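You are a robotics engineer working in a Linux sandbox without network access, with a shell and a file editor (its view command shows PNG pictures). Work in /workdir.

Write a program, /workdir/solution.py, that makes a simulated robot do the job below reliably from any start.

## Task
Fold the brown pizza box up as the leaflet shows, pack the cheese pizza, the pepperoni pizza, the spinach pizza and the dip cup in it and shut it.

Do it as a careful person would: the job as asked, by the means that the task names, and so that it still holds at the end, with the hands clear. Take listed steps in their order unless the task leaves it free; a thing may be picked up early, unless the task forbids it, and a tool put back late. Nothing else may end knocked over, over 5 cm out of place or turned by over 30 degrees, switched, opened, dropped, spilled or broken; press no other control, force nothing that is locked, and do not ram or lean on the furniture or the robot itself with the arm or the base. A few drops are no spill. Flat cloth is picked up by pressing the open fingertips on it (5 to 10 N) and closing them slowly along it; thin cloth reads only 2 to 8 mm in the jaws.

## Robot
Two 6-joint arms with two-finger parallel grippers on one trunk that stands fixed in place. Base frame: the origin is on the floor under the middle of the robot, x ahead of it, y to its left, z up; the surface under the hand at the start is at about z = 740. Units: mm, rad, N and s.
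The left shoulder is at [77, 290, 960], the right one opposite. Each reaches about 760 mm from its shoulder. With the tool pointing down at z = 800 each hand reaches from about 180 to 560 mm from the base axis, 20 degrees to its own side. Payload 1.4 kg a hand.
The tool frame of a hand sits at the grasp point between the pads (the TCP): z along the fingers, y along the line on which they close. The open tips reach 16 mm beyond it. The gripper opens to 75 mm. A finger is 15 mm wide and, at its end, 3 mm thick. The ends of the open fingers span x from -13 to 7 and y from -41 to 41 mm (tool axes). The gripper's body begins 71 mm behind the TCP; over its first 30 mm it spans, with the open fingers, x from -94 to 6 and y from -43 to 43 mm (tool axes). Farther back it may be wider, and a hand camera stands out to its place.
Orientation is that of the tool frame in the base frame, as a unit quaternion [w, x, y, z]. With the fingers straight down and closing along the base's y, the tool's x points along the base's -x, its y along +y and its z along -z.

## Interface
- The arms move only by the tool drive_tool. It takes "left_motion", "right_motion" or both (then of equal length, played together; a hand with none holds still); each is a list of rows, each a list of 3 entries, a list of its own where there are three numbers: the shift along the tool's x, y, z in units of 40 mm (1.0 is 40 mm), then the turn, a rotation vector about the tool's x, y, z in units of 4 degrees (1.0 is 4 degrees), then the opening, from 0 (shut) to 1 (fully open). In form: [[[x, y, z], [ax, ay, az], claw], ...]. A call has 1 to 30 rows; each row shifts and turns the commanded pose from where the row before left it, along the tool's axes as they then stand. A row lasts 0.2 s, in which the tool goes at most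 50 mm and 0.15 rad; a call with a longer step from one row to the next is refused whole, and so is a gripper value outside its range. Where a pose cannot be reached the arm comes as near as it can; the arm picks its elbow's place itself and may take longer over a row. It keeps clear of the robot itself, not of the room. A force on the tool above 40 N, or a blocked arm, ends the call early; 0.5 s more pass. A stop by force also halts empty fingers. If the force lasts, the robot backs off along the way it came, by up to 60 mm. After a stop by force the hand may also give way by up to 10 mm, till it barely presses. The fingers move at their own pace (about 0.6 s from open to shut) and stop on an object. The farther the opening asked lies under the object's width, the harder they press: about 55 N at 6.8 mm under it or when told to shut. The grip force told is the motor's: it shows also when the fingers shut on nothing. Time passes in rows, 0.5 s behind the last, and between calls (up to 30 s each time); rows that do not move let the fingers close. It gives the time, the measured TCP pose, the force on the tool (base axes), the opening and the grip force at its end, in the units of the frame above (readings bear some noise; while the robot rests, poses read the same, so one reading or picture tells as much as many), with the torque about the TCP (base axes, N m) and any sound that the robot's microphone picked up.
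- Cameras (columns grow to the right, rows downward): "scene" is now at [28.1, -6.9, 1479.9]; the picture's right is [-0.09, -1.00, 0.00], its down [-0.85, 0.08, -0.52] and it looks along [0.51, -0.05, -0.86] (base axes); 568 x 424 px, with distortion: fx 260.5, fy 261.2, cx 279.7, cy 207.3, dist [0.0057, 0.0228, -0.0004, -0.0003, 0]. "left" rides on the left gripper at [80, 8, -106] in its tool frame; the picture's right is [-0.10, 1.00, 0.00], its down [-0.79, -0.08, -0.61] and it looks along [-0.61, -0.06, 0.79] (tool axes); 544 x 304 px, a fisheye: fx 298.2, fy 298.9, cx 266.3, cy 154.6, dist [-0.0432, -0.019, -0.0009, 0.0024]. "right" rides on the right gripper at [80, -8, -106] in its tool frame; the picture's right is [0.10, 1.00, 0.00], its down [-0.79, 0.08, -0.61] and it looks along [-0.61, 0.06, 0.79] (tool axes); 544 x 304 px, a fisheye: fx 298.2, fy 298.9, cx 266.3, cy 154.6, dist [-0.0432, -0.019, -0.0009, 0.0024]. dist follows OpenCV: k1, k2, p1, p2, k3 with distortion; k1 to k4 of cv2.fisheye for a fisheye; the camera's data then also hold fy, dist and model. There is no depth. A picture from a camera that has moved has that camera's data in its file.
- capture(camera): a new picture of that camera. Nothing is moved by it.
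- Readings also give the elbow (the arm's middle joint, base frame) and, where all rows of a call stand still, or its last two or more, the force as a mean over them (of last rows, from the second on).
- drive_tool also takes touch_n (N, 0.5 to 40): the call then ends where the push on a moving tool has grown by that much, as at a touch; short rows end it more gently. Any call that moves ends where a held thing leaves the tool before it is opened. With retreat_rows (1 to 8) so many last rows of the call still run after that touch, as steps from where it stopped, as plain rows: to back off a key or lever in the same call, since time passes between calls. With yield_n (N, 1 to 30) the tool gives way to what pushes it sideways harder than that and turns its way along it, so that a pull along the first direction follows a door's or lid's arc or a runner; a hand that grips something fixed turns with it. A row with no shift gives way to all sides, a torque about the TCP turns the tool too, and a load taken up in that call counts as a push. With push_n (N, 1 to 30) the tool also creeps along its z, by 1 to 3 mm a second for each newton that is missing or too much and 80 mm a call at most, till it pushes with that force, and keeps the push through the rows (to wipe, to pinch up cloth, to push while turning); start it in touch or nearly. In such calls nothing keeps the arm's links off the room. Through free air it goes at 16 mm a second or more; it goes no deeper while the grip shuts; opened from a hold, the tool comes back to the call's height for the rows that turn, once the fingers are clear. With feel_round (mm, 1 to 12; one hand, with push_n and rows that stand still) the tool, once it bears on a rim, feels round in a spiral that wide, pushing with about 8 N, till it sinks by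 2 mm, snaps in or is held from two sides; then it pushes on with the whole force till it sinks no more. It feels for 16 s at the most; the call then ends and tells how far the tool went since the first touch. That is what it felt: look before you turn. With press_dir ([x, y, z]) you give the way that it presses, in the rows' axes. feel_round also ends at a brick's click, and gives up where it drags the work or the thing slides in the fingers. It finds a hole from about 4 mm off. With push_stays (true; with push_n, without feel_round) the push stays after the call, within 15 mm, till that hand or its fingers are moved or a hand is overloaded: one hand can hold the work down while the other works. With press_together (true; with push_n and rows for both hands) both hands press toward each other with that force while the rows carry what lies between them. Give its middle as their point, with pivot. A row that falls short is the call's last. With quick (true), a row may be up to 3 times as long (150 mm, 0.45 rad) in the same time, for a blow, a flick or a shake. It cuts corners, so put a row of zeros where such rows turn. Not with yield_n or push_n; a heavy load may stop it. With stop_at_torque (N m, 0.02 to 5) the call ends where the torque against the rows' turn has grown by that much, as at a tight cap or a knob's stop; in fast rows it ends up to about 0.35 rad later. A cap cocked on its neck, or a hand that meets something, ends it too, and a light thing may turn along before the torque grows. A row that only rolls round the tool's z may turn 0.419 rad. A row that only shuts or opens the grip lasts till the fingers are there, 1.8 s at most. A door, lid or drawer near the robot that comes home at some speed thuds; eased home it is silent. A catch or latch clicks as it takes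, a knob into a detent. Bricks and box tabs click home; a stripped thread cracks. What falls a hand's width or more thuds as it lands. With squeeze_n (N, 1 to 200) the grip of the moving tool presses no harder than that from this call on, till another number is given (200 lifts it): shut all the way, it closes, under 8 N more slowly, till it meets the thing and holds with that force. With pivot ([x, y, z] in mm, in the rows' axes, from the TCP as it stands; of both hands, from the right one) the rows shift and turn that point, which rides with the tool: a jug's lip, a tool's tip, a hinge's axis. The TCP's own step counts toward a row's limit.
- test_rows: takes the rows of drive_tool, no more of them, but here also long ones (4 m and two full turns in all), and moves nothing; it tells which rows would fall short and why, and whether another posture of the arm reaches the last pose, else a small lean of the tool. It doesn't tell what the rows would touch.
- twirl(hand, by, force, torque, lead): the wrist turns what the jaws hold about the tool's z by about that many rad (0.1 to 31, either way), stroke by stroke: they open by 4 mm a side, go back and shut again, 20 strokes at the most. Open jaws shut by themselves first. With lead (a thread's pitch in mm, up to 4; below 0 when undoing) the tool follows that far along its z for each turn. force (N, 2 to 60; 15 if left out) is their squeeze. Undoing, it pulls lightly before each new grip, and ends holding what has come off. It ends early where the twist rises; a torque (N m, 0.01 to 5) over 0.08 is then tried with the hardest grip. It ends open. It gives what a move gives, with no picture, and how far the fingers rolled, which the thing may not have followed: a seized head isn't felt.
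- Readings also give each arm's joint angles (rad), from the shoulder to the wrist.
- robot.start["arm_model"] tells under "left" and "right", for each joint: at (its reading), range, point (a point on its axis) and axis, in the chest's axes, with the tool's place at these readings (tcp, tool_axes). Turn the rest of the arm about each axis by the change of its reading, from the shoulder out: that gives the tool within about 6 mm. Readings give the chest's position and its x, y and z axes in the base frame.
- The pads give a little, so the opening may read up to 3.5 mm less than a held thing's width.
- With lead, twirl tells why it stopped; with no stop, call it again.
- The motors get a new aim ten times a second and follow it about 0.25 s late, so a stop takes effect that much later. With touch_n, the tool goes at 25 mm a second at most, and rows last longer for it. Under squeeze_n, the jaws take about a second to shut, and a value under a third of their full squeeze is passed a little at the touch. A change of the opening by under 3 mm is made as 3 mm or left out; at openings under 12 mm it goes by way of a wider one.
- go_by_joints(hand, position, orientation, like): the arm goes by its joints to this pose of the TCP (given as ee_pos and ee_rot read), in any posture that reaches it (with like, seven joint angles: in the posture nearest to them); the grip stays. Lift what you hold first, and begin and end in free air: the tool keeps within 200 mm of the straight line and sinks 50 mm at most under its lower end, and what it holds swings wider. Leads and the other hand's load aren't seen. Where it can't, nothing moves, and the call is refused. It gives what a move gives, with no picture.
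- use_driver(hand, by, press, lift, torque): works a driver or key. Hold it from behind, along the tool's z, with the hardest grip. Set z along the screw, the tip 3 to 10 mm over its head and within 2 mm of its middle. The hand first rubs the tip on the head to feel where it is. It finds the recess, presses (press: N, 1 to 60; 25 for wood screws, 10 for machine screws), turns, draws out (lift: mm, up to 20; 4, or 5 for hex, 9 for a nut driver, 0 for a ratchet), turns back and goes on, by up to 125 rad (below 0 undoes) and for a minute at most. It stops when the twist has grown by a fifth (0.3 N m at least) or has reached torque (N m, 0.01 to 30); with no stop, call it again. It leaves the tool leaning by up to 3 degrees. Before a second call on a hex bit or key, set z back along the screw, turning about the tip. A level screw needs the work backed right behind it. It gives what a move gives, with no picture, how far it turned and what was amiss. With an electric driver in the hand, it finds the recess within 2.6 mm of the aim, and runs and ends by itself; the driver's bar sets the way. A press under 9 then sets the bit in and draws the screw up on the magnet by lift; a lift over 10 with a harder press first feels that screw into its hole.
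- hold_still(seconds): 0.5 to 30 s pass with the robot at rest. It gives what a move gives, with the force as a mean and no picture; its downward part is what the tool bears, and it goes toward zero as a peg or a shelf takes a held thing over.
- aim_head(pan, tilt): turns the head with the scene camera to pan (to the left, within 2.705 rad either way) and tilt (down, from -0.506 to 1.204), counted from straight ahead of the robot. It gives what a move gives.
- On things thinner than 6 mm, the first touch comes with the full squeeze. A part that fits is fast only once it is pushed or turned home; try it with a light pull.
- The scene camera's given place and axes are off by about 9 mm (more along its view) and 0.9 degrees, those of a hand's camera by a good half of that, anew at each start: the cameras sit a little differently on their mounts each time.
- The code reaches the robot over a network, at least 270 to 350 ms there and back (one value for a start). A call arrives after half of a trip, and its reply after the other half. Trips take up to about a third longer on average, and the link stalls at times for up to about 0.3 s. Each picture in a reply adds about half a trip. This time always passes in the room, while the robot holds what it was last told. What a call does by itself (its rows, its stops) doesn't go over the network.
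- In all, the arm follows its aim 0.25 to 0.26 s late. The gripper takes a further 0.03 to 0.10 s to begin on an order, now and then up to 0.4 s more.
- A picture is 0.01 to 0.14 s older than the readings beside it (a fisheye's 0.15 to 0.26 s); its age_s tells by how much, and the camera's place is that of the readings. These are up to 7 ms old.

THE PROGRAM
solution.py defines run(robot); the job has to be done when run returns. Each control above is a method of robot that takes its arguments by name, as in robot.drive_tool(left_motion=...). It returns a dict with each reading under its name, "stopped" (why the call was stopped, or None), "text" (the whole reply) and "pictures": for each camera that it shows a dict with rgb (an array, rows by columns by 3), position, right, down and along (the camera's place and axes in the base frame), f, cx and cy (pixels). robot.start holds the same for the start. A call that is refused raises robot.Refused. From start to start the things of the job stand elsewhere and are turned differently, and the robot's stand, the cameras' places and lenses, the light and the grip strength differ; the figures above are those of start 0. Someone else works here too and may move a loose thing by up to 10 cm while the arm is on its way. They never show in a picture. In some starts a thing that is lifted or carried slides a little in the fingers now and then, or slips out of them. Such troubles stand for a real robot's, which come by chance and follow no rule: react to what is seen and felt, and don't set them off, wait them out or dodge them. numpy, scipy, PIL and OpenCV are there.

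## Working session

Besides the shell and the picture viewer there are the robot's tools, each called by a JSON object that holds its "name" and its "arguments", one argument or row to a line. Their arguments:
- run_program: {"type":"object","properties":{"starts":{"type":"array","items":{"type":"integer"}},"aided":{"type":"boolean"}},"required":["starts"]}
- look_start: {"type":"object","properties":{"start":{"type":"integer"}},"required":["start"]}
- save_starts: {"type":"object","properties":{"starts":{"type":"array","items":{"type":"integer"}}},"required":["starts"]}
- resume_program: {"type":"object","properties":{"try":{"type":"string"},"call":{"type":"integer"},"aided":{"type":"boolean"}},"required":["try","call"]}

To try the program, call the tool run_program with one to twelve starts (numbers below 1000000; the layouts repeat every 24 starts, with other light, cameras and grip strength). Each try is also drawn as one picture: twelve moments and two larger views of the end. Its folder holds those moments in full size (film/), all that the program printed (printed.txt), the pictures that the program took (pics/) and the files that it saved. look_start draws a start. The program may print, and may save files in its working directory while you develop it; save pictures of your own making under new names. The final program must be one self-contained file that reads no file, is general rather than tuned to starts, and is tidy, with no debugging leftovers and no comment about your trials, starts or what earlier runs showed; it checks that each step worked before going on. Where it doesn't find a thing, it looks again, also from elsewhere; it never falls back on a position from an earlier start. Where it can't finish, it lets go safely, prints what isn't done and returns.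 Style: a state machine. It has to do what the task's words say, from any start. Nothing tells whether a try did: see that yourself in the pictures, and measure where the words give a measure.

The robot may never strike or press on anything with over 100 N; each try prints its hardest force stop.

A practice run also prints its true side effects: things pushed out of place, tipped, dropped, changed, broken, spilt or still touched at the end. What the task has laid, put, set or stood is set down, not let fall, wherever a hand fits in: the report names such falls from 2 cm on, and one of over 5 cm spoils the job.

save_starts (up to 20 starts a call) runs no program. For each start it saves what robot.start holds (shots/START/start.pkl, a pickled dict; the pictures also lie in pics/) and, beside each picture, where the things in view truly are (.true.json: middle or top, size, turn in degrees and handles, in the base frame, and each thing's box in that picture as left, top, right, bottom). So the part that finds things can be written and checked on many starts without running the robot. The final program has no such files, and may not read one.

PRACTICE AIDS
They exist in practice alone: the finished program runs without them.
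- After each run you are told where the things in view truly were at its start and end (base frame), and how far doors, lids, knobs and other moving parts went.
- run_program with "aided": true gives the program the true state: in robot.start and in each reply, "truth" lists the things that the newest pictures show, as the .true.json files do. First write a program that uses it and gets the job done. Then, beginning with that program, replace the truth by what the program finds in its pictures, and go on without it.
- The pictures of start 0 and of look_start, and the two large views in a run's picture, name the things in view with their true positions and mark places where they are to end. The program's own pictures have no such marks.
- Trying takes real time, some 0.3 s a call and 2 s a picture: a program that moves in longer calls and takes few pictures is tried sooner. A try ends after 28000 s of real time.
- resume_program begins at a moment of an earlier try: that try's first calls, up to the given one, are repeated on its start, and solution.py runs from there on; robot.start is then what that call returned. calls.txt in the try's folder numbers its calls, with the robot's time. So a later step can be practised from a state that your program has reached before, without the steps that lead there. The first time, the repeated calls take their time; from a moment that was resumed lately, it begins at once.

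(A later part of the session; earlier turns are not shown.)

```bash
cd /workdir; ls -la src dev; wc -l src/*.py; cat dev/b.sh; cat dev/hook.py
```

```text
dev:
total 204
drwxr-xr-x 2 agent agent  4096 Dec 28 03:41 .
drwxr-xr-x 8 agent agent  4096 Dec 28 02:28 ..
-rw-r--r-- 1 agent agent 46400 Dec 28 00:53 D.npy
-rwxr-xr-x 1 agent agent   582 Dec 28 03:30 b.sh
-rw-r--r-- 1 agent agent  1160 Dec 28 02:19 base.py
-rw-r--r-- 1 agent agent  7308 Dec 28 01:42 bot.py
-rw-r--r-- 1 agent agent  9780 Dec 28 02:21 box.py
-rw-r--r-- 1 agent agent  2094 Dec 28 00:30 cam.py
-rw-r--r-- 1 agent agent   638 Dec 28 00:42 crop.py
-rw-r--r-- 1 agent agent  1044 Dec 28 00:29 e1.py
-rw-r--r-- 1 agent agent  1373 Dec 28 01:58 e10.py
-rw-r--r-- 1 agent agent  1322 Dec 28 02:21 e11.py
-rw-r--r-- 1 agent agent  1028 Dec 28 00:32 e2.py
-rw-r--r-- 1 agent agent   931 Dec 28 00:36 e3.py
-rw-r--r-- 1 agent agent  1106 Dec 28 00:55 e4.py
-rw-r--r-- 1 agent agent  1098 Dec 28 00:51 e5.py
-rw-r--r-- 1 agent agent  1593 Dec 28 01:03 e6.py
-rw-r--r-- 1 agent agent   929 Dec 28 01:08 e7.py
-rw-r--r-- 1 agent agent  1491 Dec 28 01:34 e8.py
-rw-r--r-- 1 agent agent  1714 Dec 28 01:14 e9.py
-rw-r--r-- 1 agent agent  2100 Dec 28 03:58 fake.py
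-rw-r--r-- 1 agent agent  3211 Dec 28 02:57 fitguard.py
-rw-r--r-- 1 agent agent  2301 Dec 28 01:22 fitpair.py
-rw-r--r-- 1 agent agent   783 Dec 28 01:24 fitpair2.py
-rw-r--r-- 1 agent agent  1809 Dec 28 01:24 fitpair3.py
-rw-r--r-- 1 agent agent  2041 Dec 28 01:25 fitpair4.py
-rw-r--r-- 1 agent agent   836 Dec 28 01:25 fitpair5.py
-rw-r--r-- 1 agent agent  4546 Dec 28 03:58 hook.py
-rw-r--r-- 1 agent agent  3259 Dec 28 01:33 kin.py
-rwxr-xr-x 1 agent agent   247 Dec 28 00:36 last.sh
-rw-r--r-- 1 agent agent  2220 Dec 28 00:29 lib0.py
-rwxr-xr-x 1 agent agent    92 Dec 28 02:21 mk.sh
-rw-r--r-- 1 agent agent  1504 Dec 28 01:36 model.py
-rw-r--r-- 1 agent agent   738 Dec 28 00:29 mont.py
-rw-r--r-- 1 agent agent  1272 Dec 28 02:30 off.py
-rwxr-xr-x 1 agent agent   168 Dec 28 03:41 p.sh

src:
total 84
drwxr-xr-x 2 agent agent  4096 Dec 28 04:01 .
drwxr-xr-x 8 agent agent  4096 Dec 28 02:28 ..
-rw-r--r-- 1 agent agent  1364 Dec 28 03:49 a_geometry.py
-rw-r--r-- 1 agent agent  5775 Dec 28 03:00 b_arm.py
-rw-r--r-- 1 agent agent  5907 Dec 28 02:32 c_box.py
-rw-r--r-- 1 agent agent 11250 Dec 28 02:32 d_vision.py
-rw-r--r-- 1 agent agent 15881 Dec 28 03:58 e_rig.py
-rw-r--r-- 1 agent agent 20298 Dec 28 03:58 f_hands.py
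-rw-r--r-- 1 agent agent  6784 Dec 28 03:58 g_job.py
   60 src/a_geometry.py
   99 src/b_arm.py
  117 src/c_box.py
  194 src/d_vision.py
  300 src/e_rig.py
  325 src/f_hands.py
  136 src/g_job.py
 1231 total
#!/bin/bash
# b.sh [stop-before-state] [run-dir call [first-state]]
cd /workdir; cat src/[a-z]_*.py dev/hook.py > solution.py
python3 - "$@" >> solution.py <<'P'
import sys,base64,glob,os
print('MOST =',os.environ.get('MOST',99)); print('PEEK =',os.environ.get('PEEK',0))
a=sys.argv[1:]+['']*4
print(f'LAST = {a[0]!r}; FIRST = {a[3]!r}')
if a[1]: print(f'RESUME = ({int(a[2])}, {base64.b64encode(open(glob.glob(f"/workdir/runs/{a[1]}*/ck{int(a[2]):04d}.pkl")[0],"rb").read())!r})')
else: print('RESUME = None')
P
python3 -c "compile(open('/workdir/solution.py').read(),'s','exec')"


# ---- development only
import pickle, base64, sys, traceback
np.set_printoptions(precision=1, suppress=True, linewidth=200)
TRUE = {}
def true_name(n, side):
    n = n[16:].replace('lid wing', 'wing').replace('lid flap', 'flap')
    for a, b in (('left ', 'near '), ('right ', 'far '))  if side > 0 else (('left ', 'far '), ('right ', 'near ')):
        if n.startswith(a): return b + n[len(a):]
    return n
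class Spy:
    def __init__(s, robot, n): s.r = robot; s.start = robot.start; s.n = n; s.Refused = robot.Refused; s.last = robot.start; s.take(robot.start); s.log = open('detail.txt', 'a')
    def take(s, r):
        for t in r.get('truth', []): TRUE[t['name']] = dict(t, call=s.n)
    def __getattr__(s, name):
        def call(**kw):
            r = getattr(s.r, name)(**kw); s.n += 1; s.take(r); s.last = r; s.clock = r.get('clock', getattr(s, '_c', 0)); s._c = s.clock
            for l in r.get('text', '').split('\n'):
                if 'leant' in l or l.startswith('heard'): print(f'#{s.n}', l)
            return r
        if name.startswith('_'): raise AttributeError(name)
        return call
def true_angles(job, fresh=True):
    return {true_name(n, job.rig.box.lid_side): t['now'] for n, t in TRUE.items() if 'now' in t and (not fresh or t['call'] == job.rig.robot.n)}
def true_pose(job):
    t = TRUE['brown pizza box']; return V(*t['centre'][:2], t['yaw'] if job.rig.box.lid_side > 0 else t['yaw'] % 360 - 180)
JOB = None
def say(*a): print(f'#{JOB.rig.robot.n}', *a)
def tell(hand, tag=''):
    b = JOB.rig.box; now = hand.now(hand.aim.tip)
    say(tag, hand.name[0], 'tip', (now.point - b.centre) @ b.axes, 'off', (now.point - hand.aim.point) @ b.axes, 'load', hand.load() @ b.axes, 'F', hand.force, 'w', hand.width)
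def show(tag=''):
    if not TRUE: return
    new = {k: round(v) for k, v in true_angles(JOB).items() if abs(v - SHOWN.get(k, 0)) > 1.5}; SHOWN.update(new)
    say(tag, 'TRUE', true_pose(JOB), TRUE['brown pizza box']['tilt'], new)
SHOWN = {}
_view = Rig.view
def view_hook(self, hand=None):
    v = _view(self, hand)
    if JOB.rig.box is not None:
        pickle.dump(dict(p=v.p, R=v.R, depends=v.depends, noise=v.noise, doubt=self.doubt, box=self.box.__dict__, true=true_angles(JOB, False) if TRUE else None, fresh=true_angles(JOB) if TRUE else None,
                         pose=true_pose(JOB) if TRUE else None, rgb=v.rgb, f=v.f, c=v.c, dist=v.dist, fisheye=v.fisheye), open(f'view{self.robot.n:04d}.pkl', 'wb'))
    return v
Rig.view = view_hook
_fit = Rig.fit
def fit_hook(self, view, *a, **k):
    ok = _fit(self, view, *a, **k); b = self.box
    say('fit', 'hand' if view.fisheye else 'scene', f'{view.share:.2f}', V(*b.centre[:2], b.yaw), 'err', V(*b.centre[:2], b.yaw) - true_pose(JOB) if 'brown pizza box' in TRUE else '')
    return ok
Rig.fit = fit_hook
_follow = Rig.follow
def follow_hook(self, plans, *a, **k):
    try: _follow(self, plans, *a, **k)
    finally:
        who = sys._getframe(1); who = who.f_back if who.f_code.co_name in ('move', 'work') else who
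        for hand in plans:
            b = self.box; now = hand.now(hand.aim.tip)
            print(f'#{self.robot.n}', who.f_code.co_name, hand.name[0], 'aim', (hand.aim.point - b.centre) @ b.axes, 'off', (now.point - hand.aim.point) @ b.axes, 'f', hand.aim.force @ b.axes, 'load', hand.load() @ b.axes, 'F', hand.force @ b.axes, 'w', hand.width, self.robot.last.get('heard', ''), *[l for l in self.robot.last['text'].split('\n') if 'leant' in l], file=self.robot.log, flush=True)
Rig.follow = follow_hook
class Pk(pickle.Pickler):
    def persistent_id(s, o): return 'robot' if isinstance(o, Spy) else ('cls', o.__name__) if isinstance(o, type) and globals().get(o.__name__) is o and o.__name__ != 'Rotation' else None
def run(robot):
    global JOB
    import io
    if RESUME:
        class Un(pickle.Unpickler):
            def persistent_load(s, k): return spy if k == 'robot' else globals()[k[1]]
        spy = Spy(robot, RESUME[0]); JOB, state, old = Un(io.BytesIO(base64.b64decode(RESUME[1]))).load(); TRUE.update({k: v for k, v in old.items() if k not in TRUE}); state = FIRST or state; JOB.rig.__dict__.setdefault('clicks', 0)
    else:
        spy = Spy(robot, 0); JOB = Job(spy); state = 'survey'
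    count = 0
    while state and state != LAST and (count := count + 1) <= MOST:
        try: state = JOB.step(state)
        except Exception: traceback.print_exc(limit=-3, file=sys.stdout); return
        Pk(open(f'ck{spy.n:04d}.pkl', 'wb')).dump((JOB, state, TRUE)); say(f'== next {state} t={spy.clock}')
```

```bash
cd /workdir; cat src/a_geometry.py src/b_arm.py src/c_box.py
```

```text
"""Folds the brown pizza box up, packs three pizzas and the dip cup in it and shuts it. Units: mm, N, degrees unless named rad."""
import itertools
import re
from dataclasses import dataclass, field, replace

import cv2
import numpy as np
from scipy.spatial.distance import cdist
from scipy.spatial.transform import Rotation

X, Y, Z = np.eye(3)
HANDS = ('left', 'right')
TABLE = 740.


class Trouble(Exception):
    """A step did not go as it should."""


def V(*values):
    return np.array(values, float)


def norm(v):
    return np.linalg.norm(v, axis=-1)


def unit(v):
    v = np.asarray(v, float)
    return v / (norm(v)[..., None] + 1e-12)


def spin(axis, rad):
    """Rotation matrices about one axis, for an angle or an array of angles."""
    k = np.cross(np.eye(3), unit(axis))
    rad = np.asarray(rad, float)[..., None, None]
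    return np.eye(3) + np.sin(rad) * k + (1 - np.cos(rad)) * (k @ k)


def rot(axis, degrees):
    return spin(axis, np.radians(degrees))


def rotvec(R):
    return Rotation.from_matrix(R).as_rotvec()


def rotmat(w):
    return Rotation.from_rotvec(w).as_matrix()


def apply(R, v):
    return (R @ np.asarray(v, float)[..., None])[..., 0]


def frame(z, x):
    """Axes with z as given and x as near to the given x as can be."""
    z = unit(z)
    x = unit(x - z * np.dot(x, z))
    return np.c_[x, np.cross(z, x), z]


# ---------------------------------------------------------------- the arms' geometry

WRIST = V(-44, 0, -166)                          # where the last two joint axes meet, in tool axes
TIPS = V(2, 0, 16)                               # the end of the shut fingers
STIFFNESS = V(290, 400, 260, 20, 18, 8)          # of the joints, N m / rad
LOWEST = np.radians([-150, -88, 22, -88, -88, -118])
HIGHEST = np.radians([150, 118, 175, 88, 88, 118])


class Arm:
    """Closed-form kinematics of one arm. Joints: swing, shoulder, elbow, wrist pitch, wrist tilt, roll (rad); all take arrays."""
    UPPER, FORE, DROP, BEND = 264., 252.2, 74., np.radians(13.77)

    def __init__(self, side):
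        self.side = side
        self.base = V(60, 300 * side, 960)

    def links(self, q):
        """Axes of the upper arm, forearm, wrist link and tool, and the places of shoulder, elbow, wrist pitch, wrist and TCP."""
        q = np.moveaxis(np.asarray(q, float), -1, 0)
        swing = spin(Z, q[0])
        upper, fore, drop = (swing @ spin(Y, a) for a in (q[1], q[1] + q[2] - self.BEND, q[1] + q[2] + q[3]))
        tool = drop @ spin(X, q[4]) @ spin(Z, q[5])
        shoulder = self.base + 20 * swing[..., 0]
        elbow = shoulder + self.UPPER * upper[..., 2]
        pitch = elbow + self.FORE * fore[..., 2]
        wrist = pitch + self.DROP * drop[..., 2]
        return (upper, fore, drop, tool), (shoulder, elbow, pitch, wrist, wrist - tool @ WRIST)

    def pose(self, q):
        axes, places = self.links(q)
        return places[4], axes[3]

    def joints(self, p, R):
        """Joint angles for a pose of the TCP; NaN where it is too far."""
        w = p + R @ WRIST - self.base
        swing = np.arctan2(w[..., 1], w[..., 0])
        M = spin(Z, -swing) @ R
        pitch = np.arctan2(M[..., 0, 2], M[..., 2, 2]) % (2 * np.pi)
        out, up = np.hypot(w[..., 0], w[..., 1]) - 20 - self.DROP * np.sin(pitch), w[..., 2] - self.DROP * np.cos(pitch)
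        c = (out ** 2 + up ** 2 - self.UPPER ** 2 - self.FORE ** 2) / (2 * self.UPPER * self.FORE)
        bend = np.arccos(np.where(abs(c) <= 1, c, np.nan))
        shoulder = np.arctan2(out, up) - np.arctan2(self.FORE * np.sin(bend), self.UPPER + self.FORE * np.cos(bend))
        elbow = bend + self.BEND
        return np.stack([swing, shoulder, elbow, pitch - shoulder - elbow, -np.arcsin(np.clip(M[..., 1, 2], -1, 1)),
                         np.arctan2(M[..., 1, 0], M[..., 1, 1])], -1)

    def jacobian(self, q, point):
        """How a point of the tool moves (mm) and how the tool turns (rad) for each rad of each joint."""
        (upper, _, drop, tool), (shoulder, elbow, pitch, wrist, _) = self.links(q)
        axes = np.array([Z, upper[:, 1], upper[:, 1], upper[:, 1], drop[:, 0], tool[:, 2]])
        return np.r_[np.cross(axes, point - np.array([self.base, shoulder, elbow, pitch, wrist, wrist])).T, axes.T]

    def balls(self, q, grip, table):
        """Centres and radii of the balls in a table like GUARD."""
        (_, fore, drop, tool), (_, _, pitch, wrist, tcp) = self.links(q)
        link = np.tile(table[:, 0].astype(int), 2)
        half = table[:, 1:4] + np.outer(table[:, 5] * grip, Y)
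        axes, origins = np.stack([tool, drop, fore], -3), np.stack([tcp, wrist, pitch], -2)
        return origins[..., link, :] + apply(axes[..., link, :, :], np.r_[half, half * [1, -1, 1]]), np.tile(table[:, 4], 2)


# Pairs of balls, left and right of a link (0 tool, 1 wrist link, 2 forearm): link, x, y, z, radius, more y with open fingers.
# GUARD is what the robot keeps clear of itself, HULL what must not touch the room; HULL leaves out the fingers' ENDS.
GUARD = V([0, -16, 3, 5, 6, 37], [0, -9, 21, -21, 4, 37], [0, 1, 28, -61, 4, 37], [0, -87, 22, -58, 11, 36], [0, -94, 19, -83, 6, 5],
          [0, -20, 41, -96, 4, 0], [0, -46, 0, -156, 31, 2], [0, 89, 0, -131, 8, 0], [0, 86, 7, -108, 5, 0], [0, 28, 10, -117, 2, 0],
          [1, -74, 7, 7, 25, 0], [1, -12, 5, -34, 35, 0], [1, 16, 18, -4, 12, 0], [1, -71, 4, -21, 28, 0],
          [2, 1, 6, 4, 43, 0], [2, 21, 17, -4, 26, 0], [2, 12, 6, -46, 23, 0], [2, -18, 0, -41, 40, 0], [2, -28, 0, -104, 34, 0],
          [2, -33, 7, -150, 33, 0], [2, -47, 36, -210, 53, 0], [2, -3, 30, -252, 49, 0])
HULL = V([0, -20, 4, -12, 3, 37], [0, 0, 4, -12, 6, 37], [0, -10, 9, -30, 6, 37], [0, -45, 8, -42, 5, 37], [0, 0, 18, -50, 7, 37],
         [0, -40, 18, -60, 7, 37], [0, -88, 12, -66, 7, 28], [0, -85, 35, -82, 10, 0], [0, -44, 35, -82, 10, 0], [0, -3, 35, -82, 10, 0],
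         [0, -44, 10, -120, 28, 0], [0, 80, 12, -108, 24, 0], [0, 40, 10, -108, 14, 0], *GUARD[10:19])
ENDS = V([0, 0, 2, 11, 6, 37], [0, -10, 2, 4, 6, 37])


def gap(a, b):
    """The least gap between the balls a (with any leading axes) and all of the balls b."""
    distances = cdist(a[0].reshape(-1, 3), b[0].reshape(-1, 3)) - np.broadcast_to(b[1], b[0].shape[:-1]).ravel()
    return (distances.min(1).reshape(a[0].shape[:-1]) - a[1]).min(-1)


def body_gap(balls):
    """The least gap to the plate that carries the arms and to their mounts."""
    (x, y, z), radii = np.moveaxis(balls[0], -1, 0), balls[1]
    plate = np.hypot(np.maximum(x - 164, 0), np.maximum(abs(z - 831) - 37, 0))
    mounts = np.hypot(np.maximum(np.hypot(x - 60, abs(y) - 300) - 69, 0), np.maximum(abs(z - 930) - 60, 0))
    return (np.minimum(plate, mounts) - radii).min(-1)


def plumb(way, tool_way=X, tip=TIPS):
    """Tool axes that put this point of the tool straight below the wrist, with that axis of the tool toward that way."""
    return frame(-Z, way) @ frame(tip - WRIST, tool_way).T


def slack(q):
    """Degrees left to the nearest joint limit; very negative out of reach."""
    return np.nan_to_num(np.degrees(np.minimum(q - LOWEST, HIGHEST - q).min(-1)), nan=-999)


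# ---------------------------------------------------------------- the box

CARD = 3.


def mirrored(half):
    return half + [(-x, y) for x, y in half[::-1]]


def blank():
    """The panels: parent, a point of the crease, the way out from it, outline. Flat, from the base's middle, y toward the lid."""
    panels = {'base': (None, (0, 0), (0, 1), mirrored([(91.5, -96.6), (91.5, 96.6)])),
              'front wall': ('base', (0, -96.6), (0, -1), mirrored([(93, -144.5), (93, -96.6)])),
              'wall top': ('front wall', (0, -144.5), (0, -1), mirrored([(89, -151.5), (89, -144.5)])),
              'inner wall': ('wall top', (0, -151.5), (0, -1), mirrored([(86.4, -195.7), (89, -151.5)])),
              'back wall': ('base', (0, 96.6), (0, 1), mirrored([(92, 96.6), (92, 144.4)])),
              'lid': ('back wall', (0, 144.4), (0, 1), mirrored([(87, 144.4), (87, 327.7)])),
              'flap': ('lid', (0, 327.7), (0, 1), mirrored([(82.5, 327.7), (70.7, 367)]))}
    for end, sign in (('near ', -1), ('far ', 1)):
        for name, parent, at, out, outline in (
                ('side', 'base', (91.5, 0), (1, 0), [(91.5, -93), (140, -93), (140, 93), (91.5, 93)]),
                ('front ear', end + 'side', (0, -93), (0, -1), [(94.5, -151.7), (128, -151.7), (138, -131), (138, -93), (94.5, -93)]),
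                ('back ear', end + 'side', (0, 93), (0, 1), [(94.5, 93), (138, 93), (138, 130), (128, 148), (94.5, 148)]),
                ('tab', 'inner wall', (0, -195.7), (0, -1), [(34, -198.7), (66, -198.7), (68, -195.7), (32, -195.7)]),
                ('wing', 'lid', (87, 0), (1, 0), [(87, 150), (97, 152), (108, 161), (119, 177), (127.7, 198), (127.7, 304.5), (87, 321.3)])):
            panels[end + name] = (parent, (sign * at[0], at[1]), (sign * out[0], out[1]), [(sign * x, y) for x, y in outline[::sign]])
    return {name: (parent, V(*at, 0), V(*out, 0), V(*outline)) for name, (parent, at, out, outline) in panels.items()}


PANELS = blank()
NAMES = list(PANELS)


def within(name, flat):
    """Which of the flat points lie on that panel."""
    corners = PANELS[name][3]
    sides = np.roll(corners, -1, 0) - corners
    return ((flat[:, None, 1] - corners[:, 1]) * sides[:, 0] - (flat[:, None, 0] - corners[:, 0]) * sides[:, 1] > 0).all(1)


def borders(pitch=4.):
    """Points along the panels' borders: panel, place, direction, outward normal, and whether it is a cut edge."""
    rows = []
    for i, name in enumerate(NAMES):
        corners = PANELS[name][3]
        for a, b in zip(corners, np.roll(corners, -1, 0)):
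            t, n = unit(b - a), int(norm(b - a) / pitch)
            rows += [(i, *(a + (b - a) * (k + .5) / n), 0, *t, 0, t[1], -t[0], 0) for k in range(n)]
    rows = np.array(rows)
    cut = ~np.any([within(name, rows[:, 1:4] + .3 * rows[:, 7:]) for name in NAMES], 0)
    return rows[:, 0].astype(int), rows[:, 1:4], rows[:, 4:7], rows[:, 7:], cut


class Box:
    """Where the box's base lies and how far each crease is folded. Its x points away from the robot, its y to the lid."""
    OWNER, POINT, ALONG, OUT, CUT = borders()

    def __init__(self, x, y, yaw, lid_side, angles=None):
        self.centre, self.yaw, self.lid_side = V(x, y, TABLE), yaw, lid_side
        self.angles = dict(angles or dict.fromkeys(NAMES, 0.))

    def moved(self, x, y, yaw):
        return Box(x, y, yaw, self.lid_side, self.angles)

    def folded(self, angles):
        return Box(*self.centre[:2], self.yaw, self.lid_side, {**self.angles, **angles})

    @property
    def axes(self):
        return rot(Z, self.yaw) * [1, self.lid_side, 1]

    def at(self, x, y, z=0.):
        return self.centre + self.axes @ V(x, y, z)

    def frames(self):
        """For each panel the axes and origin that take it from the flat blank to its place."""
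        frames = {None: (self.axes, self.centre + Z * CARD / 2)}
        for name, (parent, at, out, _) in PANELS.items():
            (R, origin), fold = frames[parent], rot(np.cross(out, Z), self.angles[name])
            frames[name] = (R @ fold, origin + R @ (at - fold @ at))
        return [frames[name] for name in NAMES]

    def place(self, name, flat):
        """Where a point of a panel is; flat z counts from the card's middle toward the box's inside."""
        R, origin = self.frames()[NAMES.index(name)]
        return origin + R @ flat

    def ways(self, name):
        """A panel's way out from its crease, and its normal toward the box's inside."""
        R = self.frames()[NAMES.index(name)][0]
        return R @ PANELS[name][2], R[:, 2]

    def rim(self):
        """The border points in place, with their direction, outward normal and their panel's normal."""
        R, origin = (np.array(part)[self.OWNER] for part in zip(*self.frames()))
        return apply(R, self.POINT) + origin, apply(R, self.ALONG), apply(R, self.OUT), R[:, :, 2]

    def balls(self):
        """Small balls all over the panels that stand up."""
        points = [self.rim()[0][::2]]
        for (R, origin), (*_, corners) in zip(self.frames(), PANELS.values()):
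            grid = np.stack(np.meshgrid(*(np.arange(a + 12, b, 24) for a, b in zip(corners.min(0), corners.max(0)))), -1)
            points.append(origin + grid.reshape(-1, 2) @ R[:, :2].T)
        points = np.concatenate(points)
        return np.r_[[self.centre], points[points[:, 2] > TABLE + 5]], 2.

    def hits(self, eye, points):
        """For each point and panel, the share of the way from the eye to the point at which that ray meets the panel."""
        share = np.full((len(points), len(NAMES)), np.inf)
        for i, (R, origin) in enumerate(self.frames()):
            start, ray = (eye - origin) @ R, (points - eye) @ R
            k = -start[2] / np.where(abs(ray[:, 2]) < 1e-6, 1e-6, ray[:, 2])
            met = within(NAMES[i], start + ray * k[:, None]) & (k > 0)
            share[met, i] = k[met]
        return share
```

```bash
cd /workdir; cat src/e_rig.py
```

```text
# ---------------------------------------------------------------- the robot

@dataclass(frozen=True)
class Aim:
    """Where a point of the tool is truly to be, how the tool is to stand, its opening, the force that the point is to exert
    and the most that the jaws may press."""
    point: np.ndarray
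    R: np.ndarray
    grip: float = 0.
    tip: np.ndarray = field(default_factory=TIPS.copy)
    force: np.ndarray = field(default_factory=V(0, 0, 0).copy)
    squeeze: float = 25.

    def but(self, **changes):
        return replace(self, **changes)

    def shifted(self, by, **changes):
        return replace(self, point=self.point + by, **changes)

    def by_tip(self, tip):
        """The same pose, told by another point of the tool."""
        return replace(self, point=self.point + self.R @ (tip - self.tip), tip=tip)

    def towards(self, other, share):
        mix = lambda a, b: a + (b - a) * share
        return Aim(mix(self.point, other.point), rotmat(rotvec(other.R @ self.R.T) * share) @ self.R, mix(self.grip, other.grip),
                   mix(self.tip, other.tip), mix(self.force, other.force), other.squeeze)


class Hand:
    """One arm with what is known of its errors: joints (6, degrees), place (3) and the camera's turn on its mount (3)."""

    def __init__(self, name, start):
        self.name = name
        self.arm = Arm(1 if name == 'left' else -1)
        self.errors = np.zeros(12)
        self.read(start)
        view, (p, R) = View(start['pictures'][name]), self.arm.pose(self.q)
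        self.mount = R.T @ (view.p - p), R.T @ view.R
        self.shift = np.zeros(3)
        self.sent, self.aim = self.q, self.now(grip=1.)

    def read(self, reply):
        if self.name + '_ee_pos' in reply:
            R = Rotation.from_quat(np.roll(reply[self.name + '_ee_rot'], -1)).as_matrix()
            self.q = self.arm.joints(V(*reply[self.name + '_ee_pos']), R)
            self.force, self.width = V(*reply[self.name + '_force']), reply[self.name + '_width']

    def true_pose(self, q):
        p, R = self.arm.pose(q + np.radians(self.errors[:6]))
        return p + self.errors[6:9], R

    def now(self, tip=TIPS, grip=None):
        """Where the hand truly is."""
        p, R = self.true_pose(self.q)
        return Aim(p + R @ tip, R, self.aim.grip if grip is None else grip, tip)

    def joints(self, point, R, tip):
        """The readings at which the tool truly stands so."""
        return self.arm.joints(point - R @ tip - self.errors[6:9], R) - np.radians(self.errors[:6])

    def command(self, aim):
        """The joints to ask for: beyond the aim by as much as they give way under its force."""
        q = self.joints(aim.point, aim.R, aim.tip)
        return q + aim.force @ self.arm.jacobian(q, aim.point)[:3] / 1000 / STIFFNESS

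    def load(self):
        """The force that the steered point exerts, from how far the joints give way."""
        friction = V(.5, 1.5, 1.2, .14, .12, .07)
        levers = self.arm.jacobian(self.q, self.now(self.aim.tip).point)[:3].T / 1000
        return np.linalg.lstsq(levers / friction[:, None], STIFFNESS * (self.sent - self.q) / friction, rcond=None)[0]

    def balls(self, q, grip, table):
        """The balls of GUARD, where the robot takes them to be, or those of another table, where they truly are."""
        if table is GUARD:
            return self.arm.balls(q, grip, table)
        centres, radii = self.arm.balls(q + np.radians(self.errors[:6]), grip, table)
        return centres + self.errors[6:9], radii

    def sweep(self, aims):
        """What the robot keeps clear for this hand through these aims."""
        balls = [self.balls(q, aim.grip, GUARD) for aim in aims for q in (self.command(aim), self.joints(aim.point, aim.R, aim.tip))]
        return np.array([centres for centres, _ in balls]), balls[0][1]

    def place_camera(self, view):
        """Sets a view of this hand where its camera truly is; gives how it depends on the errors."""
        q = self.arm.joints(*self.carrier(view))
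        p, R = self.true_pose(q)
        R = R @ rotmat(np.radians(self.errors[9:]))
        view.p, view.R = p + R @ (self.mount[0] + self.shift), R @ self.mount[1]
        by_joints = self.arm.jacobian(q, view.p) * np.repeat([np.pi / 180, 1], 3)[:, None]
        return np.c_[by_joints, np.eye(6, 3), np.r_[np.radians(np.cross(R.T, view.p - p).T), R]]

    def carrier(self, view):
        """The pose that the tool read when a view was taken."""
        R = view.given[1] @ self.mount[1].T
        return view.given[0] - R @ self.mount[0], R

    def camera_shift(self, view):
        view.p, view.R = view.given
        shift = view.camera_shift(*self.carrier(view))
        self.place_camera(view)
        return shift


class Rig:
    """Moves the hands and takes pictures. Each picture of the box refines, in one Kalman filter, the errors of both arms (12 each),
    those of the scene camera (6) and the box's place (3)."""

    def __init__(self, robot):
        self.robot = robot
        self.hands = [Hand(name, robot.start) for name in HANDS]
        self.scene_errors = np.zeros(6)
        self.doubt = np.diag(np.r_[np.tile([.7, 1, 1.2, 2.5, 2.5, 2.5, 7, 6, 4, .4, .4, .4], 2), 7, 7, 10, .6, .6, .6, 0, 0, 0] ** 2)
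        self.box, self.clicks = None, 0
        self.table_edge, self.leaflet_edge = 200., 600.

    def other(self, hand):
        return self.hands[1 - self.hands.index(hand)]

    def note(self, reply):
        for hand in self.hands:
            hand.read(reply)
        self.clicks += str(reply.get('heard')).count('click')
        return reply

    # Motion

    def play(self, paths, still=0, carries=False, **options):
        """Plays equally long lists of (joints, opening), one for each hand that moves. The robot stops where card that lay
        between the fingers leaves them; that matters only to a hand that carries."""
        if min(slack(q) for path in paths.values() for q, _ in path) < -21:
            raise Trouble('a pose is out of reach')
        rows, steps = {hand: [] for hand in paths}, []
        for index, step in enumerate(zip(*(path + path[-1:] * still for path in paths.values()))):
            ends = [hand.arm.pose(np.array([hand.sent, q])) for hand, (q, _) in zip(paths, step)]
            n = int(max(max(norm(p[1] - p[0]) / 45, norm(rotvec(R[0].T @ R[1])) / .14) for p, R in ends)) + 1
            steps += [index] * n
            for hand, (q, grip) in zip(paths, step):
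                p, R = hand.arm.pose(np.linspace(hand.sent, q, n + 1))
                rows[hand] += [[(R[k].T @ (p[k + 1] - p[k]) / 40).round(9).tolist(), (np.degrees(rotvec(R[k].T @ R[k + 1])) / 4).round(9).tolist(),
                                float(np.clip(grip, 0, 1))] for k in range(n)]
                hand.sent = q
        for first in range(0, len(steps), 30):
            reply = self.note(self.robot.drive_tool(**{hand.name + '_motion': part[first:first + 30] for hand, part in rows.items()}, **options))
            if reply['stopped'] or 'short' in reply['text']:
                for hand in paths:
                    hand.sent, hand.aim = hand.q, hand.now(grip=hand.width / 75)
                row = re.search(r'row (\d+).*held thing', reply['stopped'] or '')
                if carries or not row:
                    raise Trouble(f'a move ended early: {reply["stopped"] or reply["text"]}')
                say('goes on after', reply['stopped'])
                rest = {hand: path[min(steps[first + int(row[1]) - 1], len(path) - 1):] for hand, path in paths.items()}
                return self.play(rest, still, **options)

    def follow(self, plans, speed=20., still=1, **options):
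        """Takes each hand along straight lines through its aims; speed is in mm a row."""
        paths, last = {hand: [] for hand in plans}, {hand: hand.aim.by_tip(aims[0].tip) for hand, aims in plans.items()}
        for step in zip(*plans.values()):
            n = int(max(max(norm(b.point - a.point) / speed, norm(rotvec(a.R.T @ b.R)) / .12, norm(b.force - a.force) / 4)
                        for a, b in zip(last.values(), step)) - 1e-6) + 1
            for hand, goal in zip(plans, step):
                aims = [last[hand].towards(goal, (k + 1) / n) for k in range(n)]
                paths[hand] += [(hand.command(aim), aim.grip) for aim in aims]
                last[hand] = goal
        self.play(paths, still, **options)
        for hand, aim in last.items():
            hand.aim = aim

    def move(self, hand, *aims, **options):
        self.follow({hand: aims}, **options)

    def wait(self, seconds):
        self.note(self.robot.hold_still(seconds=seconds))

    def clearance(self, hand, q, grip, panels=None):
        """The least gap of the hand, but for its fingertips, to the robot's body, the table, the leaflet and the panels' balls."""
        centres, radii = hull = hand.balls(q, grip, HULL)
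        x, height = centres[..., 0], centres[..., 2] - TABLE
        leaflet = np.maximum(self.leaflet_edge + .2 * height - x, height - 300)
        gaps = np.minimum(body_gap(hand.arm.balls(q, grip, GUARD[:19])) - 8, (np.minimum(height, leaflet) - radii).min(-1))
        if panels is not None:
            gaps = np.minimum(gaps, gap(hull, panels))
        return np.where(slack(q) > 1, gaps, -999)

    def rise(self, hand, aim, height):
        """Joints on the way from an aim up to that height of the fingertips, drawing in where reach ends."""
        climb = max(height - aim.by_tip(TIPS).point[2], 0)
        inward, way, drawn = unit((hand.arm.base - aim.point) * [1, 1, 0]), [], 0
        for up in np.linspace(0, climb, int(climb / 25) + 2):
            while slack(q := hand.joints(aim.point + up * Z + drawn * inward, aim.R, aim.tip)) < 1 and drawn < min(up, 120):
                drawn += 3
            way.append(q)
        return way

    def route(self, hand, goal):
        """The joints of a way through free air to the goal, the index at which the opening changes, and its least gap."""
        other, side, best = self.other(hand), hand.arm.side, (None, 0, -np.inf)
        beside, panels = other.balls(other.sent, other.aim.grip, GUARD), self.box and self.box.balls()
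        for height, swing in sorted(itertools.product((50, 80, 115, 160, 220, 290), (0, .15, .3, .5)), key=lambda way: way[0] + 400 * way[1]):
            up, down = self.rise(hand, hand.aim, TABLE + height), self.rise(hand, goal, TABLE + height)
            ends = [q + np.eye(6)[0] * side * np.clip(.8 - side * q[0], 0, swing) for q in (up[-1], down[-1])]
            across = np.r_[np.linspace(up[-1], ends[0], 5), np.linspace(*ends, 24)[1:-1], np.linspace(ends[1], down[-1], 5)]
            if not np.isfinite(across).all():
                continue
            tips = hand.balls(across, goal.grip, ENDS)
            least = min(self.clearance(hand, across, goal.grip, panels).min(), tips[0][..., 2].min() - TABLE - 30,
                        gap(tips, panels).min() - 4 if panels else np.inf,
                        gap(hand.balls(np.r_[across, down], goal.grip, GUARD), beside).min() - 14,
                        gap(hand.balls(np.array(up[1:]), hand.aim.grip, GUARD), beside).min() - 10)
            if least > best[2] + 1:
                best = np.r_[up, across[1:-1], down[::-1]], len(up), least
            if least > 8:
                break
        return best

    def travel(self, hand, goal, **options):
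        """Goes up, across and down to the goal, gently at both ends."""
        way, turn, least = self.route(hand, goal)
        if least < -3:
            raise Trouble(f'no free way for the {hand.name} hand')
        p, R = hand.arm.pose(way)
        lengths = np.maximum(norm(np.diff(p, axis=0)) / 40, norm(rotvec(R[1:] @ R[:-1].transpose(0, 2, 1))) / .13)
        marks = np.r_[0, np.cumsum(lengths + 1e-6)]
        n = int(marks[-1]) + 4
        steps = np.minimum(np.minimum(np.arange(1, n + 1) / 2, np.arange(n, 0, -1) / 4), 1)
        path = [(V(*(np.interp(at, marks, joint) for joint in way.T)), hand.aim.grip if at < marks[turn - 1] - 1e-3 else goal.grip)
                for at in np.cumsum(steps) / steps.sum() * marks[-1]]
        self.play({hand: path}, still=2, **options)
        hand.aim = goal

    def park(self, hand, afresh=False):
        """Takes a hand out to its side; afresh also makes the robot's command and this one agree again."""
        goal = Aim(V(300, 550 * hand.arm.side, 940), frame(-Z, -X), 1.)
        if norm(hand.aim.point - goal.point) > 25:
            self.travel(hand, goal)
        if afresh:
            hand.sent = hand.command(goal)
            p, R = hand.arm.pose(hand.sent)
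            self.note(self.robot.go_by_joints(hand=hand.name, position=p.tolist(), orientation=np.roll(Rotation.from_matrix(R).as_quat(), 1).tolist()))

    # Pictures

    def view(self, hand=None):
        """A new picture from a hand, or from the scene camera, with how its place depends on the filter's state."""
        name = hand.name if hand else 'scene'
        view = View(self.note(self.robot.capture(camera=name))['pictures'][name])
        view.depends = np.zeros((6, len(self.doubt)))
        if hand:
            first = 12 * self.hands.index(hand)
            view.given = view.p, view.R
            view.depends[:, first:first + 12] = hand.place_camera(view)
        else:
            view.p, view.R = view.p + self.scene_errors[:3], rotmat(np.radians(self.scene_errors[3:])) @ view.R
            view.depends[:, 24:30] = np.eye(6)
        view.noise = np.diag(np.repeat([1.2, .3] if hand else [3, .3], 3) ** 2)
        return view

    def unsettle(self, mm, degrees):
        """Notes that the box may have moved by about so much."""
        self.doubt[30:, 30:] += np.diag(V(mm, mm, degrees) ** 2)

    def fit(self, view, free=(), skip=(), least=.6):
        """Refines the state, and the free creases, by a view of the box. Tells whether the box is there as thought."""
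        H = view.depends.copy()
        H[:3, 30:] = -np.c_[X, Y, np.radians(np.cross(Z, view.p - self.box.centre))]
        H[5, 32] = -1
        expected, box, place = H @ self.doubt @ H.T + view.noise, self.box.folded({}), (view.p, view.R)
        far = 2.5 * view.f[0] * (np.sqrt(expected[0, 0] + expected[1, 1]) / (view.p[2] - TABLE) + np.radians(np.sqrt(expected[5, 5])) / 2)
        share, move, left = view.register(box, expected, free, skip, [r for r in (48, 32, 20, 12, 7, 4, 3) if r <= max(far, 7)])
        view.share = share
        if share < least:
            view.p, view.R = place
            return False
        self.box = box
        self.correct(H, expected, move, left)
        turn = rot(Z, self.box.yaw - box.yaw)
        view.p, view.R = self.box.centre + turn @ (view.p - box.centre), turn @ view.R
        return True

    def felt(self, hand, height):
        """Refines the state by a touch of the steered point at a known height."""
        point, H, first = hand.now(hand.aim.tip).point, np.zeros((1, len(self.doubt))), 12 * self.hands.index(hand)
        H[0, first:first + 9] = *np.radians(hand.arm.jacobian(hand.q, point)[2]), *Z
        if abs(height - point[2]) < 6:
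            self.correct(H, H @ self.doubt @ H.T + 1, V(height - point[2]), 0)

    def correct(self, H, expected, found, left):
        gain = self.doubt @ H.T @ np.linalg.inv(expected)
        change = gain @ found
        self.doubt = self.doubt - gain @ (expected - left) @ gain.T
        for hand, part in zip(self.hands, (change[:12], change[12:24])):
            q = hand.joints(hand.aim.point, hand.aim.R, hand.aim.tip)
            hand.errors = hand.errors + part
            p, R = hand.true_pose(q)
            hand.aim = hand.aim.but(point=p + R @ hand.aim.tip, R=R)
        self.scene_errors = self.scene_errors + change[24:30]
        self.box = self.box.moved(*(self.box.centre[:2] + change[30:32]), self.box.yaw + change[32])
```

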